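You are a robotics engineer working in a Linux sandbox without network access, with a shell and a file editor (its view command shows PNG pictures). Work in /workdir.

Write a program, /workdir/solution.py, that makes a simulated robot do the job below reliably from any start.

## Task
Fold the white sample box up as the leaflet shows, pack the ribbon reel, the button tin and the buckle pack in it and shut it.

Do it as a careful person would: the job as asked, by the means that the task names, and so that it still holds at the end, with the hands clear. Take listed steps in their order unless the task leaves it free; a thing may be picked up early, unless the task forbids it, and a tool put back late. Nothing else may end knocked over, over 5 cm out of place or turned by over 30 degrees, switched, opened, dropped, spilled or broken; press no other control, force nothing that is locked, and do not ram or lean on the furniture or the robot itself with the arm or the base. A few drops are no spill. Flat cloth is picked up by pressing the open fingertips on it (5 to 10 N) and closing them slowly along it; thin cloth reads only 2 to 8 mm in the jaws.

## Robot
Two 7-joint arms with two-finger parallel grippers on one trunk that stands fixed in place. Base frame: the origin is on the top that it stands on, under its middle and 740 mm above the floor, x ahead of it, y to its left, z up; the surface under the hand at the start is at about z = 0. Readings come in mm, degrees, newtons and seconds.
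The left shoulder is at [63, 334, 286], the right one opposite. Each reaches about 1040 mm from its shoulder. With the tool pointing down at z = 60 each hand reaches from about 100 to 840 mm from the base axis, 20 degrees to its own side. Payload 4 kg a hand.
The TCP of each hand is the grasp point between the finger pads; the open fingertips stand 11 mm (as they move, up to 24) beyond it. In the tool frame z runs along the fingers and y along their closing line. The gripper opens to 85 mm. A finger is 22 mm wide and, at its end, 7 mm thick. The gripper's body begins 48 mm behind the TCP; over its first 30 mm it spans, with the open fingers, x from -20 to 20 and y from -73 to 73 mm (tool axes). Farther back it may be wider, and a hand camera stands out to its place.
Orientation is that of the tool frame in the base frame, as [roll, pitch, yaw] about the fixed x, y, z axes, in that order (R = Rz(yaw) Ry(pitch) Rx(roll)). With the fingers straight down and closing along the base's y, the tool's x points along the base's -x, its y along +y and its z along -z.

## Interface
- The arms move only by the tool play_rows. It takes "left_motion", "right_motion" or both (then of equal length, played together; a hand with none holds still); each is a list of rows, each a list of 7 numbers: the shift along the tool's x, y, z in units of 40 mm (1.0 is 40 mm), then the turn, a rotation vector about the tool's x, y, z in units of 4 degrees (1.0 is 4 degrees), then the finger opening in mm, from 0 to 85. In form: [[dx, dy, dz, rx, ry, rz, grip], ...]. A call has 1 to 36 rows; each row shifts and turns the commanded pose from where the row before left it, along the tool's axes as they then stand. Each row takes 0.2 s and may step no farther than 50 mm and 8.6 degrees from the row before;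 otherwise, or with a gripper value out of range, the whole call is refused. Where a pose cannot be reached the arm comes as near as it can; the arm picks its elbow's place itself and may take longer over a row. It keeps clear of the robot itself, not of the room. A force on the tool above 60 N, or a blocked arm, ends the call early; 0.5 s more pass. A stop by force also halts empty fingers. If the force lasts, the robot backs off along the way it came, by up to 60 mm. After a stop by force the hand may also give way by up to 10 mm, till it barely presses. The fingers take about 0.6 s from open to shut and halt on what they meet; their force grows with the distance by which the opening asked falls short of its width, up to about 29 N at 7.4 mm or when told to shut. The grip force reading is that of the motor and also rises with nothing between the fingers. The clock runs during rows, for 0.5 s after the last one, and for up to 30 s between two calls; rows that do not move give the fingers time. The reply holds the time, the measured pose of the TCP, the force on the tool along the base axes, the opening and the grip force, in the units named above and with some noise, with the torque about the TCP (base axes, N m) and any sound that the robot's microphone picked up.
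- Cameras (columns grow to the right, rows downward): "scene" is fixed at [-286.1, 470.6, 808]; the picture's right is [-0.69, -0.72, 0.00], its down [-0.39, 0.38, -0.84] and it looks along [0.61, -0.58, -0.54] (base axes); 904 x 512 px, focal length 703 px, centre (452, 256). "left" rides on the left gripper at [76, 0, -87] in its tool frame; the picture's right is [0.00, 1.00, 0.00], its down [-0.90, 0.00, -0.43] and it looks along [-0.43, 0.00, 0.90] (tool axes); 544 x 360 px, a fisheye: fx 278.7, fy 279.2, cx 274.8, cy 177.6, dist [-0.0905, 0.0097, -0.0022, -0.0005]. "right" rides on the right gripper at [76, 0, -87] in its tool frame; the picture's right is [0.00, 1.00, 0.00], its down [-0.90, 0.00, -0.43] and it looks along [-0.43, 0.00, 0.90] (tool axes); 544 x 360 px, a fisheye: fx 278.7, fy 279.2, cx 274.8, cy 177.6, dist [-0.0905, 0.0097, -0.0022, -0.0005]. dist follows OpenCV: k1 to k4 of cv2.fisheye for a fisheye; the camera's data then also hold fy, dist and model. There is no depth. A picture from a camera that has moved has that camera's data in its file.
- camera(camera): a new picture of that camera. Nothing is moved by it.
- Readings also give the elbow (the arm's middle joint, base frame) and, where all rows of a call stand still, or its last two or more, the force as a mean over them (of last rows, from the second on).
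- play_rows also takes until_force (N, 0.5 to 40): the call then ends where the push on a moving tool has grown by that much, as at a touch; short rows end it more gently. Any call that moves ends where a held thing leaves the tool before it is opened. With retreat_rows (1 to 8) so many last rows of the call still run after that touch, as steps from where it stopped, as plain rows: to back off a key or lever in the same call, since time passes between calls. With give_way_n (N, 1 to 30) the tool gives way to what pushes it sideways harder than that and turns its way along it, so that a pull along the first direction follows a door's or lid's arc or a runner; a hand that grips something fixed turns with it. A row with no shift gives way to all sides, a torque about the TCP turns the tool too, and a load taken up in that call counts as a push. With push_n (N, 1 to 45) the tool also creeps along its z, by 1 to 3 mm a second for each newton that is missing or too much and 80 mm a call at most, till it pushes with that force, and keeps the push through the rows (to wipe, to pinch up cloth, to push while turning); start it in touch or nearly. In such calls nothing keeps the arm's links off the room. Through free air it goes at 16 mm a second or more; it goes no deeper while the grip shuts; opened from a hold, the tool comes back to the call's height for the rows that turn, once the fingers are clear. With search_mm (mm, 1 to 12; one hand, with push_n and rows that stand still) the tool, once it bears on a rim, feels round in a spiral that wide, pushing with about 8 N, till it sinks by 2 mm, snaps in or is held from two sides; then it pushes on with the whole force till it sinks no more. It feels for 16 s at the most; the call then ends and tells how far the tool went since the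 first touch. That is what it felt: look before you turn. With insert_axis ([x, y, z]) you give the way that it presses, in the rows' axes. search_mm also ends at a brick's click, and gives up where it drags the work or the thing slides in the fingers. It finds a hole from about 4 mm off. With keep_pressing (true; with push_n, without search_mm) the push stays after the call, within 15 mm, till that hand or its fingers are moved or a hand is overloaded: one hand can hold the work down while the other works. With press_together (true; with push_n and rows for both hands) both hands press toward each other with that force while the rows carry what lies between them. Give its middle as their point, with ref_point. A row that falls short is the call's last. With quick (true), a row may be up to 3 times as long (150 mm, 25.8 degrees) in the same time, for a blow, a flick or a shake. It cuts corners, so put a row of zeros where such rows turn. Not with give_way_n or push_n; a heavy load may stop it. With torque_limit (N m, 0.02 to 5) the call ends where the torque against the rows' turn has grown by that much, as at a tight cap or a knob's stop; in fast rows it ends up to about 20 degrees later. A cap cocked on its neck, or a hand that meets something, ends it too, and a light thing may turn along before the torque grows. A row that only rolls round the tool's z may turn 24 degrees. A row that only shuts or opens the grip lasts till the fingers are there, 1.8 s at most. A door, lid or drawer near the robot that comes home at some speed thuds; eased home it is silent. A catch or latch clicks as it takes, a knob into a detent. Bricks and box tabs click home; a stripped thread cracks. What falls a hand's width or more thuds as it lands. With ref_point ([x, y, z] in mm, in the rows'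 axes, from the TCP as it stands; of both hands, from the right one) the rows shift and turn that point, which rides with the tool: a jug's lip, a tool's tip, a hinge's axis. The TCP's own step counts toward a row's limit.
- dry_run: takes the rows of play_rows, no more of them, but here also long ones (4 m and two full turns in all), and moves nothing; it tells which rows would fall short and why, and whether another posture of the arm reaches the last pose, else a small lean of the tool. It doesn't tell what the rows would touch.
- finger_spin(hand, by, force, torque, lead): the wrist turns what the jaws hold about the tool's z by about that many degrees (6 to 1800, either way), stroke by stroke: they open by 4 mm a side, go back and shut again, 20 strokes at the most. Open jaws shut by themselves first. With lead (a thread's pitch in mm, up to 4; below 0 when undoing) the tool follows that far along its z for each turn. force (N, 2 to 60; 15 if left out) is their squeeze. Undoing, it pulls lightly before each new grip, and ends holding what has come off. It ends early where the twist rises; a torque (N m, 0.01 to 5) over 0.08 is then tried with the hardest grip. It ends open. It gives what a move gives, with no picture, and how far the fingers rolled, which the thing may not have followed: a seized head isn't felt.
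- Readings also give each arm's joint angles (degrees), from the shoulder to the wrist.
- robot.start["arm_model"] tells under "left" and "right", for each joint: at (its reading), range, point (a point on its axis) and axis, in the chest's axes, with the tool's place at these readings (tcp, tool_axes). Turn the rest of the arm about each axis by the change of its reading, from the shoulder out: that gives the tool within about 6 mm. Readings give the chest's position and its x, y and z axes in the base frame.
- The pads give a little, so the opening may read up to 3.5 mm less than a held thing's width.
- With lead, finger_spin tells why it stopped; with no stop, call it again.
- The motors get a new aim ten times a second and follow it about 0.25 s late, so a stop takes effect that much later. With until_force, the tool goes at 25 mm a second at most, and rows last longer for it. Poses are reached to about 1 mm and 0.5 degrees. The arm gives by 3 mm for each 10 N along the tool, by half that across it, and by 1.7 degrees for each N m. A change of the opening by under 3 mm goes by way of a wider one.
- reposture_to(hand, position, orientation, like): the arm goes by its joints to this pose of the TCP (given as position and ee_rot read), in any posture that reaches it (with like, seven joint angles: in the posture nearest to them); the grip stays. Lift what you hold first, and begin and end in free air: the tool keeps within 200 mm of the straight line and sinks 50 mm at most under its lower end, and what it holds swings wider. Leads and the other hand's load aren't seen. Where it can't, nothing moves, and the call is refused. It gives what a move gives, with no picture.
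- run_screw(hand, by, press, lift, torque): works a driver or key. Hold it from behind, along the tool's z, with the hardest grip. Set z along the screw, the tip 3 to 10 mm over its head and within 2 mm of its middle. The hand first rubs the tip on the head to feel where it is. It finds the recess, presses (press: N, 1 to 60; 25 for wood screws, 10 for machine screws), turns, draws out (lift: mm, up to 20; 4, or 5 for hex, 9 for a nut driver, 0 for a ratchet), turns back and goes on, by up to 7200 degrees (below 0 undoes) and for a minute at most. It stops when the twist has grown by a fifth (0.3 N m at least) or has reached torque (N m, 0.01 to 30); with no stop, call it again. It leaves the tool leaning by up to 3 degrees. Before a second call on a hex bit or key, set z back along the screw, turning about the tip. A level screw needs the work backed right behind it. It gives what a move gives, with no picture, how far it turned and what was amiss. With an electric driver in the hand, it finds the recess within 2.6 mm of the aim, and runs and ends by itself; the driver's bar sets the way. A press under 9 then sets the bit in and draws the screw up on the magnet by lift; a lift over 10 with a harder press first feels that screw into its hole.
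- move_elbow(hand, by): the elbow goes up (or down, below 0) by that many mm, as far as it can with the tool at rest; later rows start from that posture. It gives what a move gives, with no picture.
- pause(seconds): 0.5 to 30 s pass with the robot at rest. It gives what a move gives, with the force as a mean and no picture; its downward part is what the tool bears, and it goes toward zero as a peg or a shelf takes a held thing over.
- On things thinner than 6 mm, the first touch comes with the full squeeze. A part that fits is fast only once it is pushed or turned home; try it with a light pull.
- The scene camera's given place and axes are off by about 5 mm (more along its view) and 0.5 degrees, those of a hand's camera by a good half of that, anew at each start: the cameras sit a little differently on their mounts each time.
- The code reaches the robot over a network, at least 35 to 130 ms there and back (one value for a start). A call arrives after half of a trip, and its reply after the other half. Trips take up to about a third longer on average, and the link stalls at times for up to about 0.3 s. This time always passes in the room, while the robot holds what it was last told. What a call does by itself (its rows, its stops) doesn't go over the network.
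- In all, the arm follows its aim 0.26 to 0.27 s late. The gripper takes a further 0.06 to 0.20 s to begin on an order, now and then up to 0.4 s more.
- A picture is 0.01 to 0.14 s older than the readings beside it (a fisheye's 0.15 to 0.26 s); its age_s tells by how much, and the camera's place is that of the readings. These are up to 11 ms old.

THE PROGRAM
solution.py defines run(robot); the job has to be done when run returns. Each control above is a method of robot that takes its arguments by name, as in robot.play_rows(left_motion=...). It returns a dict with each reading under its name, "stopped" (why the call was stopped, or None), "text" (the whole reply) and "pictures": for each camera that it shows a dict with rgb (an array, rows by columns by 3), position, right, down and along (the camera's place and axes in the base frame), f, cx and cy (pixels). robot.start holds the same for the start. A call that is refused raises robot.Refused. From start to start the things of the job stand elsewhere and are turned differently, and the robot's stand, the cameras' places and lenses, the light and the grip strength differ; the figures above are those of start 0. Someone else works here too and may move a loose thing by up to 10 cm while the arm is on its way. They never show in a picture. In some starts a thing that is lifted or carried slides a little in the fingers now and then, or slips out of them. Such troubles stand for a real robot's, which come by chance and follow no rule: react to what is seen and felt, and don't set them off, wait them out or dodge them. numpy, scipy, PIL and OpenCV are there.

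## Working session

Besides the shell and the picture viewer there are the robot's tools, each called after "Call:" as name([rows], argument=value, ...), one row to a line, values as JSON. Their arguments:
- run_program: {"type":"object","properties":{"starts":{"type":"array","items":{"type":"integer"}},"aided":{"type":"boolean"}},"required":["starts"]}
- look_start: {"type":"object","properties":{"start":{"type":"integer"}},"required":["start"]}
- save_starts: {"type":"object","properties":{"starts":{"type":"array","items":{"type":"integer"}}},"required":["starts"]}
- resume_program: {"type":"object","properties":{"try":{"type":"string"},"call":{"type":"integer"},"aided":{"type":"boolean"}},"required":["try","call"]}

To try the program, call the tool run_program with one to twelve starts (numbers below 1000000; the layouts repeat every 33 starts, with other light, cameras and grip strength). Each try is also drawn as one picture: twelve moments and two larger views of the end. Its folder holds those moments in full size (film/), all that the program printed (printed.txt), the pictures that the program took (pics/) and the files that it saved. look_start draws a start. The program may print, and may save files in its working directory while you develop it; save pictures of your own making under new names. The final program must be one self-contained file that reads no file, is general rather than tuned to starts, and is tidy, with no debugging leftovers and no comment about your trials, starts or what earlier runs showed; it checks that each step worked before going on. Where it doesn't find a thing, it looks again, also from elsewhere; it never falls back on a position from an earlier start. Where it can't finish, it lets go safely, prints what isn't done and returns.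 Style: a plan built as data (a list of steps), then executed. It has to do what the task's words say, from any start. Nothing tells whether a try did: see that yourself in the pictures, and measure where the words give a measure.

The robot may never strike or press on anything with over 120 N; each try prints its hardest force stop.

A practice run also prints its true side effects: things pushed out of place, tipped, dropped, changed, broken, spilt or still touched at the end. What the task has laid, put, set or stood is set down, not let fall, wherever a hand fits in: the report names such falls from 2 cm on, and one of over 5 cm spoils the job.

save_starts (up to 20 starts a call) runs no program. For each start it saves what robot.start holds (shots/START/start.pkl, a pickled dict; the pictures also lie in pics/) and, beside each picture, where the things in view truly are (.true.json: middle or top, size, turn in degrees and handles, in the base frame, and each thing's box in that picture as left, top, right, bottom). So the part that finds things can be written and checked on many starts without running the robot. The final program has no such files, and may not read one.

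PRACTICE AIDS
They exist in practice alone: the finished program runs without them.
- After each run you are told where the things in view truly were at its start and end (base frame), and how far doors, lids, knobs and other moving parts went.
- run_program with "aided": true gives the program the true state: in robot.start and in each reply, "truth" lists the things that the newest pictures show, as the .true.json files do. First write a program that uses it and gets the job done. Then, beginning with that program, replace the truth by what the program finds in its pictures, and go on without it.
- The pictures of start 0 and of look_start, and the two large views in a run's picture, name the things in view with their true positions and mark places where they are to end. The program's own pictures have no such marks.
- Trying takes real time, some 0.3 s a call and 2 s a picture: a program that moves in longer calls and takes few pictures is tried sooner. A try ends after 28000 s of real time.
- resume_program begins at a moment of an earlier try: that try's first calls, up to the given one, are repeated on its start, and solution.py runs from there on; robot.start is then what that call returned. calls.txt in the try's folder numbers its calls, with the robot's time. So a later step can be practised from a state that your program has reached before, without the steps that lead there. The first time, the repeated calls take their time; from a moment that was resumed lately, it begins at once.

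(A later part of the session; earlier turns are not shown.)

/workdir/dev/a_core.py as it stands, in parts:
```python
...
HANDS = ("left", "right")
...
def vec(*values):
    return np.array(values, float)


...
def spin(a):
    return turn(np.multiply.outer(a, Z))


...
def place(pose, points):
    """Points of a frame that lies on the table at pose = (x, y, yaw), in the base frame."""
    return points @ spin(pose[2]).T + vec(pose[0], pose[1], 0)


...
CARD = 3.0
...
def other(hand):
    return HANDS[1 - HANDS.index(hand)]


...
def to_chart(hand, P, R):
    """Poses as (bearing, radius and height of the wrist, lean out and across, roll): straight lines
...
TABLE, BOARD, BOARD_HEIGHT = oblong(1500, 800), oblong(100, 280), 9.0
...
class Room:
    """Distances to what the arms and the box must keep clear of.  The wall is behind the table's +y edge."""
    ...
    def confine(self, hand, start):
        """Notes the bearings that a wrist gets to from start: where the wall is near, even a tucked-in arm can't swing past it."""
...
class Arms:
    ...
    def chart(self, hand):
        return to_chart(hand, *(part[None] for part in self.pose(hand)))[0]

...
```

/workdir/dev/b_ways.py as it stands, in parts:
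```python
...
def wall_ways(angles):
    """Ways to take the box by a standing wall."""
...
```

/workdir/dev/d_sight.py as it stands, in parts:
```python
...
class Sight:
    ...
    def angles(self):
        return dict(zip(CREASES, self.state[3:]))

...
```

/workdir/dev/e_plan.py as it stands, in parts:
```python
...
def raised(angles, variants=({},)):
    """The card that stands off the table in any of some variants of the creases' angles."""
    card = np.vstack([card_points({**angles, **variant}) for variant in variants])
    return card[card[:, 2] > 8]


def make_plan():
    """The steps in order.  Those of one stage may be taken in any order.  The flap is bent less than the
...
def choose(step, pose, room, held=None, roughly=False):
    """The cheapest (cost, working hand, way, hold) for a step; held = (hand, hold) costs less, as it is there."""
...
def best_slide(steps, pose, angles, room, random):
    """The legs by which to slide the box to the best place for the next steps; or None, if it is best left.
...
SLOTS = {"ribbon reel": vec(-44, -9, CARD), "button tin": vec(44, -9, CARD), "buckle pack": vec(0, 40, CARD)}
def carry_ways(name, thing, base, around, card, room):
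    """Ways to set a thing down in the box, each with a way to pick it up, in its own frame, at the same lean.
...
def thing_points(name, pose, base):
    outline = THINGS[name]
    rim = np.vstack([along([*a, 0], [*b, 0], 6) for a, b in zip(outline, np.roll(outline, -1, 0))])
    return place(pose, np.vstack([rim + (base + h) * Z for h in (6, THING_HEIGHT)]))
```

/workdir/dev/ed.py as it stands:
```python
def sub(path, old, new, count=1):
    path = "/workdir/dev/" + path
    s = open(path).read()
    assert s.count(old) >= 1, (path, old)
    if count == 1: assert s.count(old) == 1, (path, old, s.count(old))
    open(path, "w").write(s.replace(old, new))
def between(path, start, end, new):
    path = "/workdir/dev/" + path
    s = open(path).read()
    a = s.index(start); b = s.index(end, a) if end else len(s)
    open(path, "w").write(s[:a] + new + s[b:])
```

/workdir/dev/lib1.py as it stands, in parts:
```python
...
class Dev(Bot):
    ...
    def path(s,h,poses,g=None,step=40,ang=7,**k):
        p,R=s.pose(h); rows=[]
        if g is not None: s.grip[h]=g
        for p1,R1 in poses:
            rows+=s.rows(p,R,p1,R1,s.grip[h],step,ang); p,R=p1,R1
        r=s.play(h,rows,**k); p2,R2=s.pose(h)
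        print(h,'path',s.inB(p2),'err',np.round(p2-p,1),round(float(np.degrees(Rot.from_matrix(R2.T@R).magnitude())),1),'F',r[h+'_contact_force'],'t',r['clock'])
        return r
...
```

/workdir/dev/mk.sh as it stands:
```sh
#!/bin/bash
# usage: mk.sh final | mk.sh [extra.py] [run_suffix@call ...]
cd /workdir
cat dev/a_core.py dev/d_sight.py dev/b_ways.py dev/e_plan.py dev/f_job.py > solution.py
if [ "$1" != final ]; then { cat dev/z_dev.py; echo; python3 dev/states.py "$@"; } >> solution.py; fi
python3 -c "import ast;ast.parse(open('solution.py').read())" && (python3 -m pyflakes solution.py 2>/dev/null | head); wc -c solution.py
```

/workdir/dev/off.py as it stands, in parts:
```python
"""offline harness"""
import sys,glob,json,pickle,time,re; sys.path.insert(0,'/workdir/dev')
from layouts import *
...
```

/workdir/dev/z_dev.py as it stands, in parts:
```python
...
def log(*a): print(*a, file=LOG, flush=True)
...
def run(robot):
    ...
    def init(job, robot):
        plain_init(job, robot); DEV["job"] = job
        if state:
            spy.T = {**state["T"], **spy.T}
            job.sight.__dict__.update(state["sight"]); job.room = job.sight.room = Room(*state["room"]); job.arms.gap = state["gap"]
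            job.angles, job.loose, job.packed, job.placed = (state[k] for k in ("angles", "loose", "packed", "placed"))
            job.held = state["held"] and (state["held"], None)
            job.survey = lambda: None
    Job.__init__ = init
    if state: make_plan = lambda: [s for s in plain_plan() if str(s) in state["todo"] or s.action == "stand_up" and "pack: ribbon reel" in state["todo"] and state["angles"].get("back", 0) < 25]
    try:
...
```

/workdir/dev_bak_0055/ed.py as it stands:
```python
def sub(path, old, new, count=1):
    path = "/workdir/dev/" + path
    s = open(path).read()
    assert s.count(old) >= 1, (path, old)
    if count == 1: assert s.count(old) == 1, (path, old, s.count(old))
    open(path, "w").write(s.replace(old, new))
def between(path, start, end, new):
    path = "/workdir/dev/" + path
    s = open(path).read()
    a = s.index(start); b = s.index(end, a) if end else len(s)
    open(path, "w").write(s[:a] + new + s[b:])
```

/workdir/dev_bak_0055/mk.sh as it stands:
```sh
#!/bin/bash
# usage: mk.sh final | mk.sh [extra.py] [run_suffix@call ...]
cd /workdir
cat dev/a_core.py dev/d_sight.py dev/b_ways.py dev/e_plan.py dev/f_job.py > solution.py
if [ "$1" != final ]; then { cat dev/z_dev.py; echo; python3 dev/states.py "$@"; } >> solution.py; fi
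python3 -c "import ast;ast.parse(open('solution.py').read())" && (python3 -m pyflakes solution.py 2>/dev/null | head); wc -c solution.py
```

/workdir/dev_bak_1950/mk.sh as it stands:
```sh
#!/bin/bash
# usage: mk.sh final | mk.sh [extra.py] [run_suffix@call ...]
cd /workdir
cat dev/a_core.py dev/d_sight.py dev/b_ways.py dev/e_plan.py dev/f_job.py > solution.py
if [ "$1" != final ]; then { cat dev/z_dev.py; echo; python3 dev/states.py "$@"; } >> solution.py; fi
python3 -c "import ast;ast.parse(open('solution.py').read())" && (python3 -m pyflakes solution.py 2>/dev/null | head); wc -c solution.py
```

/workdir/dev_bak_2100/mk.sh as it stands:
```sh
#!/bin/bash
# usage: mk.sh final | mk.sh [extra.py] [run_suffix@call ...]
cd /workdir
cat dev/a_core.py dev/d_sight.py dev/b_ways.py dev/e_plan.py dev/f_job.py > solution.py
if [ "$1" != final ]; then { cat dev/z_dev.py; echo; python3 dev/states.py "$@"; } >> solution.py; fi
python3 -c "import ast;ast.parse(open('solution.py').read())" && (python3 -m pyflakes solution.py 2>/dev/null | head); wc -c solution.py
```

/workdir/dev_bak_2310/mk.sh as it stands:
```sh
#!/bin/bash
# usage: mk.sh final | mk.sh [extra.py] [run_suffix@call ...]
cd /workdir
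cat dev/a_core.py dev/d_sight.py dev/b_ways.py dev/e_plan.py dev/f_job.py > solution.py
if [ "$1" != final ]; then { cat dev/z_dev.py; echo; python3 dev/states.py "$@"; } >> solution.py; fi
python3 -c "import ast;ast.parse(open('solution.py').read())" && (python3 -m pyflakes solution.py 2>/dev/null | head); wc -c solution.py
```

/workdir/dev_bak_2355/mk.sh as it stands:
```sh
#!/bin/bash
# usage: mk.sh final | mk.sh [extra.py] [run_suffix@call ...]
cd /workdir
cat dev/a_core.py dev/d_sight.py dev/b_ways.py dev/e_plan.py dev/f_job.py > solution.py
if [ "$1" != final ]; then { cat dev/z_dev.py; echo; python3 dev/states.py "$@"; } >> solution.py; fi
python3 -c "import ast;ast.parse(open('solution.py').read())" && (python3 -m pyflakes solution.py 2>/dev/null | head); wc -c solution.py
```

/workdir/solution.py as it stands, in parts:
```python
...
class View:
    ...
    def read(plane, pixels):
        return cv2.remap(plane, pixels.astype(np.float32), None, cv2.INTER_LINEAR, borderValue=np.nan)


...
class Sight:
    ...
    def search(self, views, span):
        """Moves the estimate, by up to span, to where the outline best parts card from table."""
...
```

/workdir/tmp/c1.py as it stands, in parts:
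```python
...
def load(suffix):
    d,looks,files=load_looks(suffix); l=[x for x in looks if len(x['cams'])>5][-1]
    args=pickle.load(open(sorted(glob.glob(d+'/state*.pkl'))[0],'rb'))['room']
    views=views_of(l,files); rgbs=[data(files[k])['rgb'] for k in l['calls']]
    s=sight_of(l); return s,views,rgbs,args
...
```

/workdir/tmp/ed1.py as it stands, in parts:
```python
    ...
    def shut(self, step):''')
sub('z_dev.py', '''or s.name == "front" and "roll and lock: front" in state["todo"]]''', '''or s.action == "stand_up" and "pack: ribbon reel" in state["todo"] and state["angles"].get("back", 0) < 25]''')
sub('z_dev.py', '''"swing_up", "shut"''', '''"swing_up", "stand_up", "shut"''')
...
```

```bash
cd /workdir; cat dev/b_ways.py | sed -n 1,120p
```

```text
# ---------------------------------------------------------------- ways to do a stroke

class Way:
    """One way to do a stroke: named runs of poses (p, R, gap) in the box frame, and what speaks against it."""

    def __init__(self, cost, hands=HANDS, pick=None, **runs):
        self.cost, self.hands, self.pick, self.runs = cost, hands, pick, runs
        poses = [pose for run in runs.values() for pose in run[:-1:3] + run[-1:]]
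        self.start = poses[0]
        self.P, self.R, gaps = (np.array(column) for column in zip(*poses))
        self.centres = hand_centres(self.P, self.R, gaps)


class Finger:
    """The part of a hand that pushes toward a side: the pad of one finger, or the narrow side of the shut fingers."""

    def __init__(self, toward, roll, back=0, gap=0, side=0, foremost=False):
        self.gap = float(gap)
        self.R = turn(toward * side) @ turn(np.cross(toward, Z) * back) @ downward(bearing(toward) + roll)
        ahead = toward @ self.R
        if roll % 180:
            edge = [(x, (1 if foremost else -1) * np.sign(ahead[1]) * gap / 2, tip_length(gap)) for x in (-11, 11)]
        else:
            edge = [(11 * np.sign(ahead[0]), y, tip_length(gap)) for y in (-7, 7)]
        edge = np.array(edge) @ self.R.T
        self.reach = edge.mean(0)
        self.reach[2] = edge[:, 2].min()

    def at(self, point):
        return point - self.reach, self.R, self.gap


def clear_of(ways, card, margin=4, skip=0):
    """The ways whose hand, but for its first balls, keeps off these points."""
    tree = cKDTree(card)
    return [w for w in ways if (tree.query(w.centres[:, skip:])[0] - HAND_RADII[skip:]).min() > margin]


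def swung(outward, angle):
    return cos(angle) * outward + sin(angle) * Z


def on_panel(crease, outward, angle, radius):
    """A point on the back of a panel that is bent up by angle."""
    return crease + radius * swung(outward, angle) + CARD / 2 * swung(outward, angle - 90)


def hold_ways(points, leans=(0, 12, 24, 36)):
    """Ways to press on the card with the shut fingers."""
    ways = []
    for lean in leans:
        for toward in np.arange(0, 360, 30) if lean else [0]:
            for roll in np.arange(0, 360, 45):
                R = downward(toward + roll, lean * heading(toward))
                back = lowest_tip(R, 0) * Z - R[:, 2] * vec(24, 24, 0)
                ways += [Way(lean / 20, down=[(p + back - h * R[:, 2], R, 0.0) for h in (40, 0)]) for p in points]
    return ways


def lift_runs(finger, crease, outward, width, arc):
    """Down beside a flat panel's edge, against it, and up with it; arc lists angles and how far to press in at each."""
    foot = crease * vec(1, 1, 0) + width * outward
    return dict(near=[finger.at(foot + 12 * outward + 25 * Z), finger.at(foot + 7 * outward + 4 * Z)],
                lift=[finger.at(crease + (width - by) * swung(outward, a) - CARD / 2 * Z) for a, by in [(0, 0), *arc]])


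def fold_ways(name, places, up_to):
    """Ways to lift a flat panel by its edge, to get under it where it has sprung back to, and to bend it over."""
    _, middle, outward, outline = PANELS[name]
    width = ((outline - middle[:2]) @ outward[:2]).max()
    ways = []
    for shift, roll in product(places, (90, -90)):
        crease = middle + CARD / 2 * Z + shift * np.cross(Z, outward)
        wide, narrow = Finger(-outward, roll, 4.5, 60), Finger(-outward, roll, 10, 36)
        off, *beside = [wide.at(crease + (width + by) * swung(outward, a)) for a, by in ((52, 14), (28, 10), (2, 8))]
        under = [wide.at(crease + (width * cos(a) - 1) * outward + max(width * sin(a) - 15, 1.5) * Z) for a in (22, 33, 46, 60, 80)]
        over = [narrow.at(on_panel(crease, outward, a, width - 11)) for a in np.r_[95:up_to - 4:10, up_to]]
        away = over[-2::-2] + [(over[0][0] + 30 * Z + 10 * outward, *over[0][1:])]
        ways.append(Way(0, **lift_runs(wide, crease, outward, width, [(13, 0.7), (26, 1.3), (39, 2), (52, 2)]),
                        off=[off], beside=beside, under=under, over=over, away=away))
    return ways


def ear_ways(name, up_to):
    """Ways to sweep an ear of a standing side round to the inside."""
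    side, _, end, _ = PANELS[name]
    outward = PANELS[side][2]
    hinge = (HALF_W - 0.7) * outward + EAR_Y * end
    angles = np.r_[-60:148:15, up_to, 123, 98, 80, 65]
    heights = np.r_[np.interp(angles[:-4], (0, 60, 110, 148), (12, 14, 28, 17)), 12, 10, 8, 7]
    ways = []
    for yaw in np.arange(0, 360, 45):
        R = downward(yaw)
        corners = np.array([(x, y, 0) for x in (-11, 11) for y in (-9, 9)]) @ R.T
        sweep = []
        for a, height, radius in zip(angles, heights, np.interp(angles, (60, 105), (45, 38))):
            lengthwise, ahead = cos(a) * end - sin(a) * outward, -cos(a) * outward - sin(a) * end
            point = hinge + radius * lengthwise - (CARD / 2 + (corners @ ahead).max()) * ahead
            sweep.append((point + (height + 24) * Z, R, 0.0))
        near = [(sweep[0][0] + 8 * outward - 10 * end + h * Z, R, 0.0) for h in (50, 0)]
        ways.append(Way(0, near=near, sweep=sweep[:-4], away=sweep[-4:] + [(sweep[-1][0] + 60 * Z, R, 0.0)]))
    return ways


def front_run(x, roll, points, foremost=True):
    """Poses in which a pad is at points (y, z, lean back, gap) before or behind the front wall."""
    return [Finger(Y, roll, back, gap, foremost=foremost).at(vec(x, y, z)) for y, z, back, gap in points]


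def curl_ways():
    """Ways to lift the front wall by its far edge, to stand it up against the ears and to bend its top over them.
    The finger bears close to the top crease, so that this one gives before the inner one does."""
    ways = []
    for x, roll in product((0, -20, 20), (90, -90)):
        def run(back, gap, *points):
            return front_run(x, roll, [(y, z, back, gap) for y, z in points], False)
        ways.append(Way(
            abs(x) / 20, above=run(4.5, 60, (-209, 100)),
```

```bash
cd /workdir; python3 - <<'EOF'
import sys; sys.path.insert(0,'/workdir/dev')
from ed import *
sub('z_dev.py','''            job.survey = lambda: None
''','''            job.survey = lambda: None
            for hand in HANDS: job.room.confine(hand, job.arms.chart(hand)[0])
''')
EOF
cat > tmp/simE.py <<'EOF'
import sys,os; sys.path.insert(0,'/workdir/dev')
from off import *
from multiprocessing import Pool
def sim(a):
    n,seed,conf=a
    args,box,things=pickle.load(open(f'/workdir/tmp/rm_{n}.pkl','rb')); room=Room(*args); t0=time.time()
    if conf:
        for h,s in zip(HANDS,(30,50)): room.confine(h,s)
    tc=time.time()-t0
    rnd=np.random.default_rng(seed); todo=make_plan(); angles={}; placed=False; out=[f"{n} seed{seed} conf{conf} {room.sector['right']} t{tc:.1f} box{box}"]
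    loose={k:(p,BOARD_HEIGHT) for k,p in things.items()}; packed={}
    while todo:
        for step in todo:
            if step.action=='pack' and not step.ways:
                earlier=[s for s in todo if s.stage<step.stage]
                ang=angles|{k:a for s in earlier for k,a in s.result.items()}
                pk=packed|{s.name:np.r_[SLOTS[s.name][:2],90] for s in earlier if s.name in SLOTS}
                card=np.vstack([raised(ang)]+[thing_points(k,p,CARD) for k,p in pk.items()])
                around=[thing_points(k,*w) for k,w in loose.items() if k!=step.name and k not in pk]
                around=np.vstack([*around,place(box,raised(angles)) if not earlier else [-1000*Z]])
                step.ways=carry_ways(step.name,*loose[step.name],around,card,room)
        for _ in range(4):
            due=[s for s in todo if s.stage==todo[0].stage]
            costs=[choose(s,box,room)[0] for s in due]; step=due[int(np.argmin(costs))]; walls=bool(wall_ways(angles)); cost=min(costs)
            if walls and not placed: cost=max(choose(l,box,room,roughly=True)[0] for l in todo)
            placed=walls
            if cost<(5 if walls else 8): break
            legs=best_slide(todo,box,angles,room,rnd)
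            if legs: box=legs[-1][2][-1]; out.append(f"SLIDE[{''.join(l[0][0] for l in legs)}]{box.round()}")
            elif np.isfinite(min(costs)): break
        else:
            out.append(f"STUCK {step}"); break
        c,hand,way,hold=choose(step,box,room)
        b=to_chart(hand,place(box,way.P),spin(box[2])@way.R)[:,0]
        hb=to_chart(other(hand),place(box,hold.P),spin(box[2])@hold.R)[-1,0] if hold else np.nan
        out.append(f"{''.join(w[0] for w in step.name.split())}{step.action[:2]}:{c:.1f}/r{(b[np.argmax(abs(b))] if hand=='right' else hb):.0f}")
        angles.update(step.result); todo.remove(step)
        if step.action=='pack': loose.pop(step.name); packed[step.name]=np.r_[SLOTS[step.name][:2],90]
    return ' '.join(out)
if __name__=='__main__':
    jobs=eval(sys.argv[1])
    with Pool(2) as p:
        for o in p.imap(sim,jobs): print(o,flush=True)
EOF
time OMP_NUM_THREADS=1 timeout 560 python3 tmp/simE.py "[(229,0,0),(229,0,1),(229,1,1),(229,2,1),(208,0,1),(208,1,1)]"
```

```text
229 seed0 conf0 (-180, 180) t0.0 box[112.4 131.7 128.2] SLIDE[r][112. 112. 128.] rsfo:2.1/r98 SLIDE[rrl][-308.  -88.  133.] lsfo:1.4/r146 rfetu:1.2/r156 rbetu:1.9/r136 lfetu:3.5/r140 lbetu:4.9/r169 fcu:3.5/r155 flo:4.2/r159 SLIDE[rl][ -48. -148.   73.] ffo:2.8/r152 lwfo:3.0/r163 rwfo:3.5/r158 bsw:2.0/r151 bst:0.6/r149 rrpa:2.2/rnan btpa:2.6/rnan bppa:4.1/rnan lsh:0.0/r154
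229 seed0 conf1 (np.int64(-40), 180) t0.1 box[112.4 131.7 128.2] SLIDE[r][112. 112. 128.] rsfo:2.1/r98 SLIDE[rrl][-308.  -88.  133.] lsfo:1.4/r146 rfetu:1.2/r156 rbetu:1.9/r136 lfetu:3.5/r140 lbetu:4.9/r169 fcu:3.5/r155 flo:4.2/r159 SLIDE[rl][ -48. -148.   73.] ffo:2.8/r152 lwfo:3.0/r163 rwfo:3.5/r158 bsw:2.0/r151 bst:0.6/r149 rrpa:2.2/rnan btpa:2.6/rnan bppa:4.1/rnan lsh:0.0/r154
229 seed1 conf1 (np.int64(-40), 180) t0.1 box[112.4 131.7 128.2] SLIDE[r][112. 112. 128.] rsfo:2.1/r98 SLIDE[rrl][-308.  -88.  133.] lsfo:1.4/r146 rfetu:1.2/r156 rbetu:1.9/r136 lfetu:3.5/r140 lbetu:4.9/r169 fcu:3.5/r155 flo:4.2/r159 SLIDE[l][-168.   32.  148.] lwfo:2.9/r164 rwfo:4.0/r131 SLIDE[rl][ -28. -168.   88.] ffo:2.0/r154 bsw:2.2/r157 bst:0.1/r157 rrpa:1.3/rnan btpa:1.8/rnan bppa:4.0/r144 lsh:0.9/r157
229 seed2 conf1 (np.int64(-40), 180) t0.1 box[112.4 131.7 128.2] SLIDE[r][112. 112. 128.] rsfo:2.1/r98 SLIDE[rrl][-308.  -88.  133.] lsfo:1.4/r146 rfetu:1.2/r156 rbetu:1.9/r136 lfetu:3.5/r140 lbetu:4.9/r169 fcu:3.5/r155 flo:4.2/r159 SLIDE[rl][ -48. -148.   73.] ffo:2.8/r152 lwfo:3.0/r163 rwfo:3.5/r158 bsw:2.0/r151 bst:0.6/r149 rrpa:2.2/rnan btpa:2.6/rnan bppa:4.1/rnan lsh:0.0/r154
208 seed0 conf1 (np.int64(-50), 180) t0.1 box[124.4 125.6 118. ] SLIDE[r][ 84. 106. 118.] rsfo:2.7/r99 SLIDE[ll][-296.  -74.  128.] lsfo:1.4/r145 rfetu:1.1/r155 rbetu:3.1/r142 lbetu:3.9/r167 lfetu:4.2/r138 SLIDE[l][-256.  -54.  153.] fcu:0.8/r154 flo:2.5/r156 SLIDE[rl][ -56. -154.   78.] ffo:1.8/r156 rwfo:4.4/r161 lwfo:4.5/r167 bsw:2.1/r155 bst:0.6/r154 rrpa:2.2/rnan btpa:2.4/rnan bppa:4.0/rnan lsh:2.5/r158
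208 seed1 conf1 (np.int64(-50), 180) t0.1 box[124.4 125.6 118. ] SLIDE[r][ 84. 106. 118.] rsfo:2.7/r99 SLIDE[ll][-316.  -94.  143.] lsfo:1.4/r158 rbetu:1.8/r161 rfetu:3.7/r161 lbetu:4.8/r170 SLIDE[r][-216. -154.  273.] lfetu:1.8/r150 fcu:3.2/r164 flo:3.0/r163 ffo:3.4/r144 SLIDE[rl][ -56. -154.  433.] rwfo:3.0/r159 lwfo:3.4/r164 bsw:2.0/r152 bst:0.6/r150 rrpa:2.2/rnan btpa:2.2/rnan bppa:4.0/rnan lsh:3.8/r154
real	1m39.122s
user	3m10.978s
sys	0m3.233s
```

```bash
cd /workdir; cat > tmp/simE2.py <<'EOF'
import sys,os; sys.path.insert(0,'/workdir/dev')
from off import *
from multiprocessing import Pool
def sim(a):
    box,seed,conf=a; box=vec(*box)
    args,_,things=pickle.load(open(f'/workdir/tmp/rm_229.pkl','rb')); room=Room(*args)
    if conf:
        for h,s in zip(HANDS,(30,50)): room.confine(h,s)
    plan=make_plan(); done=[s for s in plan if s.stage<=2 and s.name!='left front ear']; todo=[s for s in plan if s not in done]
    angles={}
    for s in done: angles.update(s.result)
    c=choose(todo[0],box,room)[0]
    legs=best_slide(todo,box,angles,room,np.random.default_rng(seed))
    if not legs: return f"{box} conf{conf} cost {c:.1f} no slide"
    end=legs[-1][2][-1]; c2,hand,way,hold=choose(todo[0],end,room)
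    return f"{box} seed{seed} conf{conf} cost {c:.1f} -> {end} {''.join(l[0][0] for l in legs)} cost {c2:.1f} {hand} {to_chart(hand,place(end,way.P),spin(end[2])@way.R)[[0,-1],0]} hold {to_chart(other(hand),place(end,hold.P),spin(end[2])@hold.R)[-1,0]:.0f}"
with Pool(2) as p:
    for o in p.imap(sim,[(b,s,c) for b in ((-308,-88,133),(-300,-95,120),(-301,-370,4)) for s in (0,1) for c in (0,1)]): print(o,flush=True)
EOF
time OMP_NUM_THREADS=1 timeout 560 python3 tmp/simE2.py
```

```text
[-308.  -88.  133.] seed0 conf0 cost 3.4 -> [-208. -128.  273.] r cost 1.9 right [136.1 146.3] hold -93
[-308.  -88.  133.] seed0 conf1 cost 3.4 -> [-228. -148.  268.] r cost 1.9 right [137.7 148.3] hold -95
[-308.  -88.  133.] seed1 conf0 cost 3.4 -> [-328. -388.   13.] r cost 3.5 right [-161.5 -156.5] hold -133
[-308.  -88.  133.] seed1 conf1 cost 3.4 -> [-248. -128.  268.] r cost 2.4 right [137.5 147.5] hold -98
[-300.  -95.  120.] seed0 conf0 cost 1.8 -> [-320. -375.    5.] r cost 4.3 right [-165. -159.] hold -135
[-300.  -95.  120.] seed0 conf1 cost 1.8 -> [-220. -135.  265.] r cost 2.4 right [135.  145.6] hold -94
[-300.  -95.  120.] seed1 conf0 cost 1.8 -> [-180. -135.  285.] r cost 1.8 right [138.4 148.5] hold -95
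[-300.  -95.  120.] seed1 conf1 cost 1.8 -> [-180. -115.  280.] r cost 2.1 right [135.1 144.9] hold -95
[-301. -370.    4.] conf0 cost 4.0 no slide
[-301. -370.    4.] seed0 conf1 cost inf -> [-221. -150.  -91.] rr cost 1.8 right [137.6 148.3] hold -94
[-301. -370.    4.] conf0 cost 4.0 no slide
[-301. -370.    4.] seed1 conf1 cost inf -> [-221. -170.  -91.] rr cost 3.2 right [139.4 150.5] hold -94
real	0m54.518s
user	1m39.632s
sys	0m6.241s
```

```bash
cd /workdir; dev/mk.sh
```

```text
116372 solution.py
```

Call:
run_program(starts=[229,262,274,295], aided=true)

```text
start 229: the program ran to its end; ended at 1086 s after 735 calls; force stops 0; side effects: none; picture: runs/103_start229/film.png
truly, at the start (base frame, mm): white sample box middle [111.0, 131.0, 2.0], turned 128.0 degrees; ribbon reel middle [461.0, 431.0, 19.0], turned 110.0 degrees; white sample box inside top [110.0, 130.0, 3.0], turned 128.0 degrees; button tin middle [381.0, 402.0, 18.0], turned 110.0 degrees; buckle pack middle [289.0, 368.0, 18.0], turned 110.0 degrees; sample box leaflet middle [339.0, -110.0, 133.0], turned -130.0 degrees; white sample box left front ear middle [275.0, 105.0, 2.0], turned to -0.0 degrees (shut 90.0, open 0.0); trimmings board middle [372.0, 399.0, 5.0], turned 110.0 degrees; white sample box left side middle [187.0, 35.0, 2.0], turned to 0.0 degrees (shut 90.0, open 0.0); white sample box wall top middle [222.0, 219.0, 2.0], turned to -0.0 degrees (shut 90.0, open 0.0); white sample box front wall middle [199.0, 201.0, 2.0], turned to -0.0 degrees (shut 90.0, open 0.0); white sample box inner wall middle [244.0, 236.0, 2.0], turned to -0.0 degrees (shut 90.0, open 0.0); white sample box left back ear middle [99.0, -34.0, 2.0], turned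 to 0.0 degrees (shut 90.0, open 0.0); teal t-shirt middle [659.0, 195.0, 36.0]; sample basket middle [651.0, 198.0, 30.0], turned -135.0 degrees; white sample box back wall middle [23.0, 61.0, 2.0], turned to -0.0 degrees (shut 90.0, open 0.0)
truly, at the end (base frame, mm): white sample box middle [-31.0, -161.0, 2.0], turned 85.0 degrees; white sample box inside top [-33.0, -161.0, 3.0], turned 85.0 degrees; white sample box back wall middle [-118.0, -153.0, 27.0], turned to 87.7 degrees (shut 90.0, open 0.0); white sample box wall top middle [52.0, -169.0, 53.0], turned to 86.8 degrees (shut 90.0, open 0.0); white sample box lid middle [-38.0, -160.0, 49.0], turned to 94.6 degrees (shut 90.0, open 0.0); sample box leaflet middle [341.0, -110.0, 133.0], turned -130.0 degrees; white sample box front wall middle [55.0, -169.0, 27.0], turned to 89.4 degrees (shut 90.0, open 0.0); white sample box inner wall middle [48.0, -168.0, 28.0], turned to 92.4 degrees (shut 90.0, open 0.0); white sample box right side middle [-22.0, -65.0, 27.0], turned to 89.8 degrees (shut 90.0, open 0.0); white sample box right lid wing middle [-27.0, -72.0, 29.0], turned to 98.0 degrees (shut 90.0, open 0.0); white sample box lid flap middle [44.0, -168.0, 25.0], turned to 85.1 degrees (shut 90.0, open 0.0); white sample box left side middle [-40.0, -257.0, 27.0], turned to 89.9 degrees (shut 90.0, open 0.0)
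truly, parts that move: white sample box left front ear turns from 90 (shut) to 0 (open) degrees: -0 at the start, -72.1 to 147.6 on the way, 89.6 at the end; white sample box left side turns from 90 (shut) to 0 (open) degrees: 0 at the start, 0 to 159 on the way, 89.9 at the end; white sample box wall top turns from 90 (shut) to 0 (open) degrees: -0 at the start, -0 to 97.5 on the way, 86.8 at the end; white sample box front wall turns from 90 (shut) to 0 (open) degrees: -0 at the start, -0.1 to 91 on the way, 89.4 at the end; white sample box inner wall turns from 90 (shut) to 0 (open) degrees: -0 at the start, -1.6 to 108.2 on the way, 92.4 at the end; white sample box left back ear turns from 90 (shut) to 0 (open) degrees: 0 at the start, -72 to 157.1 on the way, 89.5 at the end; white sample box back wall turns from 90 (shut) to 0 (open) degrees: -0 at the start, -0.7 to 90.6 on the way, 87.7 at the end; white sample box right side turns from 90 (shut) to 0 (open) degrees: 0 at the start, 0 to 159.1 on the way, 89.8 at the end
The box is folded, packed and shut.
calls 735 t1086 cpu107 slides 5 maxerr 114.6 short 0

start 262: the program ran to its end; ended at 981 s after 657 calls; force stops 0; side effects: none; picture: runs/103_start262/film.png
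truly, at the start (base frame, mm): white sample box middle [111.0, 131.0, 2.0], turned 128.0 degrees; ribbon reel middle [461.0, 431.0, 19.0], turned 110.0 degrees; white sample box inside top [110.0, 130.0, 3.0], turned 128.0 degrees; button tin middle [381.0, 402.0, 18.0], turned 110.0 degrees; buckle pack middle [289.0, 368.0, 18.0], turned 110.0 degrees; sample box leaflet middle [339.0, -110.0, 133.0], turned -130.0 degrees; white sample box left front ear middle [275.0, 105.0, 2.0], turned to -0.0 degrees (shut 90.0, open 0.0); white sample box left side middle [187.0, 35.0, 2.0], turned to 0.0 degrees (shut 90.0, open 0.0); trimmings board middle [372.0, 398.0, 5.0], turned 110.0 degrees; white sample box wall top middle [222.0, 219.0, 2.0], turned to -0.0 degrees (shut 90.0, open 0.0); white sample box front wall middle [199.0, 201.0, 2.0], turned to -0.0 degrees (shut 90.0, open 0.0); white sample box inner wall middle [244.0, 236.0, 2.0], turned to -0.0 degrees (shut 90.0, open 0.0); white sample box left back ear middle [99.0, -34.0, 2.0], turned to 0.0 degrees (shut 90.0, open 0.0); teal t-shirt middle [659.0, 195.0, 36.0]; sample basket middle [651.0, 198.0, 30.0], turned -135.0 degrees; white sample box back wall middle [23.0, 61.0, 2.0], turned to -0.0 degrees (shut 90.0, open 0.0)
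truly, at the end (base frame, mm): white sample box middle [-33.0, -158.0, 2.0], turned 79.0 degrees; white sample box back wall middle [-119.0, -140.0, 27.0], turned to 87.7 degrees (shut 90.0, open 0.0); white sample box lid middle [-40.0, -156.0, 49.0], turned to 94.6 degrees (shut 90.0, open 0.0); white sample box right side middle [-14.0, -63.0, 27.0], turned to 89.8 degrees (shut 90.0, open 0.0); white sample box left side middle [-52.0, -252.0, 27.0], turned to 89.9 degrees (shut 90.0, open 0.0); white sample box wall top middle [49.0, -174.0, 52.0], turned to 91.4 degrees (shut 90.0, open 0.0); sample box leaflet middle [339.0, -110.0, 133.0], turned -130.0 degrees; white sample box front wall middle [52.0, -175.0, 27.0], turned to 89.4 degrees (shut 90.0, open 0.0); white sample box inner wall middle [45.0, -173.0, 27.0], turned to 87.8 degrees (shut 90.0, open 0.0); white sample box lid flap middle [41.0, -172.0, 25.0], turned to 85.1 degrees (shut 90.0, open 0.0)
truly, parts that move: white sample box left front ear turns from 90 (shut) to 0 (open) degrees: -0 at the start, -73.9 to 151.8 on the way, 89.6 at the end; white sample box left side turns from 90 (shut) to 0 (open) degrees: 0 at the start, 0 to 159.6 on the way, 89.9 at the end; white sample box wall top turns from 90 (shut) to 0 (open) degrees: -0 at the start, -0 to 97.6 on the way, 91.4 at the end; white sample box front wall turns from 90 (shut) to 0 (open) degrees: -0 at the start, -0 to 91.2 on the way, 89.4 at the end; white sample box inner wall turns from 90 (shut) to 0 (open) degrees: -0 at the start, -0 to 109 on the way, 87.8 at the end; white sample box left back ear turns from 90 (shut) to 0 (open) degrees: 0 at the start, -73.9 to 154.4 on the way, 89.5 at the end; white sample box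 back wall turns from 90 (shut) to 0 (open) degrees: -0 at the start, -0.5 to 90.5 on the way, 87.7 at the end; white sample box right side turns from 90 (shut) to 0 (open) degrees: 0 at the start, 0 to 158.8 on the way, 89.8 at the end
The box is folded, packed and shut.
calls 657 t981 cpu102 slides 3 maxerr 15.7 short 0

start 274: the program ran to its end; ended at 1049 s after 673 calls; force stops 0; side effects: none; picture: runs/103_start274/film.png
truly, at the start (base frame, mm): white sample box middle [124.0, 124.0, 2.0], turned 118.0 degrees; ribbon reel middle [327.0, 296.0, 19.0], turned 23.0 degrees; white sample box inside top [122.0, 124.0, 3.0], turned 118.0 degrees; button tin middle [294.0, 375.0, 18.0], turned 23.0 degrees; buckle pack middle [255.0, 465.0, 18.0], turned 23.0 degrees; sample box leaflet middle [380.0, -97.0, 133.0], turned -147.0 degrees; white sample box left front ear middle [280.0, 69.0, 2.0], turned to -0.0 degrees (shut 90.0, open 0.0); white sample box left side middle [181.0, 16.0, 2.0], turned to 0.0 degrees (shut 90.0, open 0.0); white sample box inner wall middle [274.0, 204.0, 2.0], turned to -0.0 degrees (shut 90.0, open 0.0); white sample box wall top middle [248.0, 190.0, 2.0], turned to -0.0 degrees (shut 90.0, open 0.0); white sample box front wall middle [223.0, 177.0, 2.0], turned to -0.0 degrees (shut 90.0, open 0.0); white sample box left back ear middle [82.0, -36.0, 2.0], turned to 0.0 degrees (shut 90.0, open 0.0); teal t-shirt middle [659.0, 195.0, 36.0]; sample basket middle [651.0, 198.0, 30.0], turned -135.0 degrees; trimmings board middle [290.0, 384.0, 5.0], turned 23.0 degrees; white sample box right front ear middle [166.0, 285.0, 2.0], turned to -0.0 degrees (shut 90.0, open 0.0)
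truly, at the end (base frame, mm): white sample box middle [-60.0, -144.0, 2.0], turned 77.0 degrees; white sample box right side middle [-38.0, -50.0, 27.0], turned to 90.1 degrees (shut 90.0, open 0.0); white sample box right lid wing middle [-45.0, -56.0, 29.0], turned to 98.7 degrees (shut 90.0, open 0.0); white sample box wall top middle [21.0, -163.0, 53.0], turned to 88.5 degrees (shut 90.0, open 0.0); white sample box front wall middle [24.0, -164.0, 27.0], turned to 89.4 degrees (shut 90.0, open 0.0); white sample box inner wall middle [17.0, -162.0, 28.0], turned to 90.7 degrees (shut 90.0, open 0.0); white sample box lid middle [-67.0, -142.0, 49.0], turned to 94.6 degrees (shut 90.0, open 0.0); sample box leaflet middle [380.0, -97.0, 133.0], turned -147.0 degrees; white sample box back wall middle [-146.0, -124.0, 27.0], turned to 87.7 degrees (shut 90.0, open 0.0); white sample box left side middle [-82.0, -238.0, 27.0], turned to 90.1 degrees (shut 90.0, open 0.0)
truly, parts that move: white sample box left front ear turns from 90 (shut) to 0 (open) degrees: -0 at the start, -75.3 to 144 on the way, 89.6 at the end; white sample box left side turns from 90 (shut) to 0 (open) degrees: 0 at the start, 0 to 160 on the way, 90.1 at the end; white sample box inner wall turns from 90 (shut) to 0 (open) degrees: -0 at the start, -0 to 110.2 on the way, 90.7 at the end; white sample box wall top turns from 90 (shut) to 0 (open) degrees: -0 at the start, -0 to 97.4 on the way, 88.5 at the end; white sample box front wall turns from 90 (shut) to 0 (open) degrees: -0 at the start, -0 to 92.1 on the way, 89.4 at the end; white sample box left back ear turns from 90 (shut) to 0 (open) degrees: 0 at the start, -75.3 to 154.8 on the way, 89.5 at the end; white sample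 box right front ear turns from 90 (shut) to 0 (open) degrees: -0 at the start, -68.7 to 140.3 on the way, 89.6 at the end; white sample box back wall turns from 90 (shut) to 0 (open) degrees: -0 at the start, -0.2 to 90.5 on the way, 87.7 at the end
The box is folded, packed and shut.
calls 673 t1049 cpu99 slides 3 maxerr 7.8 short 0

start 295: the program ran to its end; ended at 1122 s after 708 calls; force stops 0; side effects: none; picture: runs/103_start295/film.png
truly, at the start (base frame, mm): white sample box middle [111.0, 131.0, 2.0], turned 128.0 degrees; ribbon reel middle [461.0, 431.0, 19.0], turned 110.0 degrees; white sample box inside top [110.0, 130.0, 3.0], turned 128.0 degrees; button tin middle [381.0, 402.0, 18.0], turned 110.0 degrees; buckle pack middle [289.0, 368.0, 18.0], turned 110.0 degrees; sample box leaflet middle [339.0, -110.0, 133.0], turned -130.0 degrees; white sample box left front ear middle [275.0, 105.0, 2.0], turned to -0.0 degrees (shut 90.0, open 0.0); teal t-shirt middle [659.0, 195.0, 36.0]; sample basket middle [651.0, 198.0, 30.0], turned -135.0 degrees; trimmings board middle [372.0, 398.0, 5.0], turned 110.0 degrees; white sample box inner wall middle [244.0, 236.0, 2.0], turned to -0.0 degrees (shut 90.0, open 0.0); white sample box wall top middle [222.0, 219.0, 2.0], turned to -0.0 degrees (shut 90.0, open 0.0); white sample box left side middle [187.0, 35.0, 2.0], turned to 0.0 degrees (shut 90.0, open 0.0); white sample box front wall middle [199.0, 201.0, 2.0], turned to -0.0 degrees (shut 90.0, open 0.0); white sample box left back ear middle [99.0, -34.0, 2.0], turned to 0.0 degrees (shut 90.0, open 0.0)
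truly, at the end (base frame, mm): white sample box middle [-36.0, -161.0, 2.0], turned 73.0 degrees; white sample box wall top middle [43.0, -186.0, 52.0], turned to 91.8 degrees (shut 90.0, open 0.0); white sample box right side middle [-8.0, -69.0, 27.0], turned to 89.9 degrees (shut 90.0, open 0.0); white sample box right lid wing middle [-14.0, -74.0, 29.0], turned to 98.0 degrees (shut 90.0, open 0.0); sample box leaflet middle [339.0, -110.0, 133.0], turned -130.0 degrees; white sample box front wall middle [46.0, -187.0, 27.0], turned to 89.5 degrees (shut 90.0, open 0.0); white sample box inner wall middle [40.0, -185.0, 27.0], turned to 87.4 degrees (shut 90.0, open 0.0); white sample box lid flap middle [35.0, -183.0, 25.0], turned to 85.1 degrees (shut 90.0, open 0.0); white sample box lid middle [-43.0, -159.0, 49.0], turned to 94.6 degrees (shut 90.0, open 0.0); white sample box back wall middle [-120.0, -135.0, 27.0], turned to 87.7 degrees (shut 90.0, open 0.0); white sample box left lid wing middle [-67.0, -245.0, 29.0], turned to 98.2 degrees (shut 90.0, open 0.0); white sample box left side middle [-65.0, -253.0, 27.0], turned to 90.0 degrees (shut 90.0, open 0.0)
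truly, parts that move: white sample box left front ear turns from 90 (shut) to 0 (open) degrees: -0 at the start, -73.8 to 150.9 on the way, 89.6 at the end; white sample box inner wall turns from 90 (shut) to 0 (open) degrees: -0 at the start, -0 to 108.4 on the way, 87.4 at the end; white sample box wall top turns from 90 (shut) to 0 (open) degrees: -0 at the start, -0 to 97.4 on the way, 91.8 at the end; white sample box left side turns from 90 (shut) to 0 (open) degrees: 0 at the start, 0 to 159.5 on the way, 90 at the end; white sample box front wall turns from 90 (shut) to 0 (open) degrees: -0 at the start, -0 to 90.9 on the way, 89.5 at the end; white sample box left back ear turns from 90 (shut) to 0 (open) degrees: 0 at the start, -73.7 to 157 on the way, 89.5 at the end; white sample box right side turns from 90 (shut) to 0 (open) degrees: 0 at the start, 0 to 159.2 on the way, 89.9 at the end; white sample box back wall turns from 90 (shut) to 0 (open) degrees: -0 at the start, -0.6 to 90.5 on the way, 87.7 at the end
The box is folded, packed and shut.
calls 708 t1122 cpu164 slides 3 maxerr 2.6 short 0; 600:bppa:there is no free path for the right hand
```

```bash
cd /workdir; ls runs | tail -5; grep -n -E "^== |!!" runs/103_start295/log.txt | tail -14; echo; grep -n -B12 -A14 "no free path" runs/103_start295/log.txt | cut -c1-220; echo; grep -n -E "^== |!!|search" runs/103_start229/log.txt | cut -c1-200 | head -50
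```

```text
102_start234
103_start229
103_start262
103_start274
103_start295
256:== curl: front at call 294, box [-303.7  -80.5  135.4]
292:== lock: front at call 333, box [-307.3  -81.7  135.8]
308:== slide right [96.5 45.  52. ] [-304.6  -81.8  135.4]->[-124.6 -176.8   90.4] (10) right [96.5 55.1 49.8] [-124.6 -176.8   90.4]->[-104.6 -181.8   85.4] (2) left [ 45.  -83.2  52. ] [-104.6 -181.8   85.4]->[ -44.6 -161.8   70.4] (4)
345:== fold: flap at call 400, box [ -43.4 -162.6   70.7]
381:== fold: left wing at call 441, box [ -40.8 -160.1   71.5]
401:== fold: right wing at call 464, box [ -41.4 -159.8   71.3]
436:== swing up: back at call 500, box [ -41.8 -159.6   71.8]
468:== stand up: back at call 537, box [ -39.7 -160.7   71.9]
481:== pack: ribbon reel at call 553, box [ -39.6 -161.5   72.1]
505:== pack: button tin at call 578, box [ -39.9 -160.9   72.2]
526:== pack: buckle pack at call 600, box [ -40.  -161.2   72.2]
527:!! pack: Barred there is no free path for the right hand
543:== pack: buckle pack at call 618, box [ -41.5 -160.4   72.2]
566:== shut: lid at call 641, box [ -40.9 -160.8   72.2]

515-  [588 t863] pick_up<pack L[ 664.8 -226.7  106.1] F[ 0.   0.6 -0.2] g49 | 
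516-  [589 t867] travel<go L[ 274.7 -280.8  195.4] F[ 0.  -0.1 -0.3] g49 | 
517-  [590 t870] travel<go L[ 44.3  -9.8 125.4] F[ 0.   0.5 -0.5] g49 E97/4 | 
518-  [591 t871] raise_elbow<travel E26/4 | 
519-  fit@594 share 0.86 n421 moved[-0.1 -0.4  0. ] sd[0.7 0.6 0.2] ERR[ 1.  -1.2  0.2] 
520-  [595 t873] move<set_down L[44.5 -9.5 98.7] F[ 0.   0.9 -0.7] g49 | 
521-  [596 t874] move<reach L[44.4 -8.3 49.9] F[ 0.3  0.9 -1.5] g49 | 
522-  [597 t876] touch<set_down L[45.  -9.1 26.5] F[0.1 0.3 0.6] g49 touch | 
523-  [598 t877] set_gap<set_down L[45.1 -9.1 26.4] F[-0.1 -0.4  0. ] g60 | 
524-  [599 t879] set_down<pack L[ 44.9  -8.  117.3] F[ 0.  -1.  -0.4] g60 | 
525-  find button tin@600 [ -18.  -122.1    0. ] score 0.92 true [-19.0, -124.0, 12.0] yaw -27.0 tilt 0
526-== pack: buckle pack at call 600, box [ -40.  -161.2   72.2]
527:!! pack: Barred there is no free path for the right hand
528-  [601 t910] release<start_afresh L[ 44.9  -7.9 117. ] F[ 0.5  0.1 -0.1] g60 | 
529-  [602 t911] release<start_afresh R[-65.9 145.5 391. ] F[-0.3  0.3 -0. ] g0 J[121  -2 -27  92  -1  89  11] | 
530-  [603 t914] travel<park L[134.9 -60.8 250.5] F[ 0.1 -0.8 -0.7] g60 | 
531-  [604 t917] travel<park L[233.6 -85.  301.9] F[-0.1  0.4 -0.1] g60 J[  96    0   16  108    0   72 -135] | 
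532-  [606 t919] travel<park R[-119.7  153.2  301.6] F[ 0.3  1.1 -0.1] g0 J[124   1 -36 106   1  72  44] | 
533-  likeliest {} true {'back': 38, 'lid': 0}
534-  fit@608 share 0.80 n400 moved[-1.5  0.9  0. ] sd[0.7 0.5 0.2] ERR[-0.5 -0.4  0.2] 
535-  [609 t925] travel<park L[ 602.7 -344.7  453.8] F[-0.3 -0.6  0.5] g60 | 
536-  [610 t927] travel<park L[ 433.9 -238.4  388.2] F[-0.5  0.4 -0.3] g60 J[ -8  -1 -36  93   0  89  46] | 
537-  [612 t931] travel<park R[ 38.5 -68.  150.3] F[ 0.3  0.8 -0.2] g0 | 
538-  [613 t934] travel<park R[  99.9 -169.7  100. ] F[ 1.1  0.9 -0.2] g0 | 
539-  [614 t937] travel<park R[ 216.  -139.9  191.3] F[-0.2  1.   0.2] g0 | 
540-  [615 t940] travel<park R[306.4  -8.9 301.9] F[0.1 1.1 0.1] g0 E2/93 | 
541-  [616 t942] raise_elbow<travel E2/7 | 

15:== slide right [40. 30. 27.] [112.6 132.1 128.1]->[112.6 112.1 128.1] (2)
34:== fold: right side at call 39, box [112.5 117.9 128.3]
74:  search moved [ 2.  -1.4  1.3]
76:  search moved [ 2.  -2.   0.8]
78:== slide right [96.5  0.  52. ] [113.7 115.9 129.6]->[108.7  80.9 134.6] (3) right [ 96.5 -45.   52. ] [108.7  80.9 134.6]->[ 33.7 115.9 148.3] (5) left [ 96.5 -34.9  49.8] [ 33.7 115.9 148.3]->[-3
123:== fold: left side at call 139, box [-304.   -81.6  134.6]
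154:  search moved [1.6 6.1 0.3]
156:  search moved [2.5 6.  0.5]
158:== tuck in: right back ear at call 175, box [-307.1  -82.2  135.9]
164:  search moved [ 6.2  5.5 -0.2]
166:  search moved [ 6.  6. -1.]
182:== tuck in: right front ear at call 200, box [-303.3  -77.8  135.6]
194:  search moved [ 0.  -0.5  0.4]
196:  search moved [0. 0. 0.]
213:  search moved [-1.2 -0.4  0.4]
215:  search moved [-1.5 -0.8  0.2]
217:== tuck in: left back ear at call 232, box [-304.3  -80.1  135.4]
232:  search moved [1.8 0.4 0.4]
234:  search moved [ 1.8 -0.8  0.2]
242:  search moved [-0.2 -2.2 -0.5]
244:  search moved [ 0.2 -1.5 -0.8]
246:== slide right [96.5  0.  52. ] [-302.8  -77.5  134.9]->[-222.8 -137.5  264.9] (27)
264:  search moved [ 3.2 -2.1  0.2]
266:  search moved [ 3. -3.  0.]
268:== tuck in: left front ear at call 279, box [-219.7 -139.   265.2]
290:== curl: front at call 306, box [-219.6 -138.   265.2]
296:  search moved [1.1 0.9 0.1]
298:  search moved [0. 0. 1.]
340:== lock: front at call 361, box [-217.5 -137.1  265. ]
356:== fold: flap at call 380, box [-217.4 -138.1  265.1]
394:  search moved [ 0.9 -0.8 -0.2]
396:  search moved [ 1.2  0.  -0.2]
398:== slide right [-96.5   0.   52. ] [-217.  -138.6  265.6]->[-117.  -158.6  410.6] (30) left [ 10.1 -83.2  49.8] [-117.  -158.6  410.6]->[ -57.  -158.6  425.6] (4)
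428:== fold: right wing at call 460, box [ -57.9 -157.9  425.7]
448:  search moved [ 0.8 -0.1 -0. ]
450:  search moved [0.8 0.  0. ]
470:  search moved [ 0.  -0.2  0. ]
472:  search moved [0.  0.8 0.2]
474:== fold: left wing at call 503, box [ -57.4 -157.8  425.5]
484:  search moved [ 0.4 -0.5  0.2]
486:  search moved [-3.  0.  0.]
498:  search moved [ 0.  -0.9  0.1]
500:  search moved [-1.   0.   0.2]
519:  search moved [ 0.5 -0.4 -0.1]
521:  search moved [-0.2  0.5  0. ]
523:== swing up: back at call 545, box [ -56.4 -158.2  425.7]
533:  search moved [0.  0.9 0. ]
535:  search moved [0. 3. 0.]
553:== stand up: back at call 576, box [ -55.9 -158.3  425.4]
566:  search moved [-2.   3.  -0.1]
```

```bash
cd /workdir; python3 - <<'EOF'
import re
L=open('runs/103_start229/log.txt').read().split('\n')
for i,l in enumerate(L):
    m=re.search(r'ERR\[\s*([-\d.]+)\s+([-\d.]+)',l)
    if m and (float(m[1])**2+float(m[2])**2)**.5>12:
        print(*[x[:170] for x in L[max(i-2,0):i+3]],sep='\n'); print('--')
EOF
dev/mk.sh final; python3 tmp/lint.py; cp solution.py tmp/final_104.py; cp -r dev dev_bak_0325; diff tmp/final_101.py solution.py
```

```text
  [610 t908] travel<go L[ 264.5 -143.7  120.2] F[-0.8 -1.2  0. ] g52 | 
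  [611 t912] travel<go L[-42.7 -13.6 130.7] F[ 0.4 -0.5  0. ] g52 | 
  fit@614 share 0.05 n328 moved[-0.3  0.3  0. ] sd[2.6 2.  0.8] ERR[-101.3   -0.8  -23.8] 
  search moved [-13.4 -11.4  -0.5]
  fit@614 share 0.06 n349 moved[ 0.5 -0.3  0.3] sd[1.2 2.  0.8] ERR[-113.9  -12.7  -24. ] 
--
  fit@614 share 0.05 n328 moved[-0.3  0.3  0. ] sd[2.6 2.  0.8] ERR[-101.3   -0.8  -23.8] 
  search moved [-13.4 -11.4  -0.5]
  fit@614 share 0.06 n349 moved[ 0.5 -0.3  0.3] sd[1.2 2.  0.8] ERR[-113.9  -12.7  -24. ] 
  search moved [93. -1. 23.]
  fit@614 share 0.71 n324 moved[7.1 1.4 0.8] sd[1.2 0.9 0.3] ERR[-0.9 -0.7  0.1] 
--
106562 solution.py
unused local match {'score'}
attrs only stored set() longest line 142 lines 2147
306c306
<         self.table, self.board = table, board
---
>         self.table, self.board, self.sector = table, board, dict.fromkeys(HANDS, (-180, 180))
331a332,348
>     def confine(self, hand, start):
>         """Notes the bearings that a wrist gets to from start: where the wall is near, even a tucked-in arm can't swing past it."""
>         bearings = np.arange(-160, 161, 10)
>         P, R = from_chart(hand, vec(*product(bearings, (222, 240, 300), (420, 480, 600, 750), (0, 10, 20), [0], range(-135, 136, 45))))
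>         joints, elbow, _ = posture(hand, P, R)
>         margins = np.where(joints > 0, self.clearance(arm_centres(hand, hand_centres(P, R, 0), elbow)), -np.inf)
>         best = margins.reshape(len(bearings), -1).max(1)
>         if best.min() < 30:
>             tightest = bearings[best.argmin()]
>             self.sector[hand] = (tightest, 180) if start > tightest else (-180, tightest)
> 
>     def posture(self, hand, P, R):
>         """The room left to the joints' ends, of which there is none beyond the wrist's bearings, and the elbow."""
>         joints, elbow, _ = posture(hand, P, R)
>         (low, high), azimuth = self.sector[hand], bearing(P - WRIST_TO_TCP * R[:, :, 2] - SHOULDER[hand])
>         return np.where((low <= azimuth) & (azimuth <= high), joints, 0), elbow
> 
1292c1309
<     joints, elbow, _ = posture(hand, place(pose, np.vstack([w.P for w in ways])), spin(pose[2]) @ np.vstack([w.R for w in ways]))
---
>     joints, elbow = room.posture(hand, place(pose, np.vstack([w.P for w in ways])), spin(pose[2]) @ np.vstack([w.R for w in ways]))
1422c1439
<         joints, elbow, _ = posture(hand, P, R)
---
>         joints, elbow = room.posture(hand, P, R)
1537a1555,1556
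>         for hand in HANDS:
>             self.room.confine(hand, self.arms.chart(hand)[0])
1673c1692
<         joints, elbow, _ = posture(hand, P, R)
---
>         joints, elbow = self.room.posture(hand, P, R)
```

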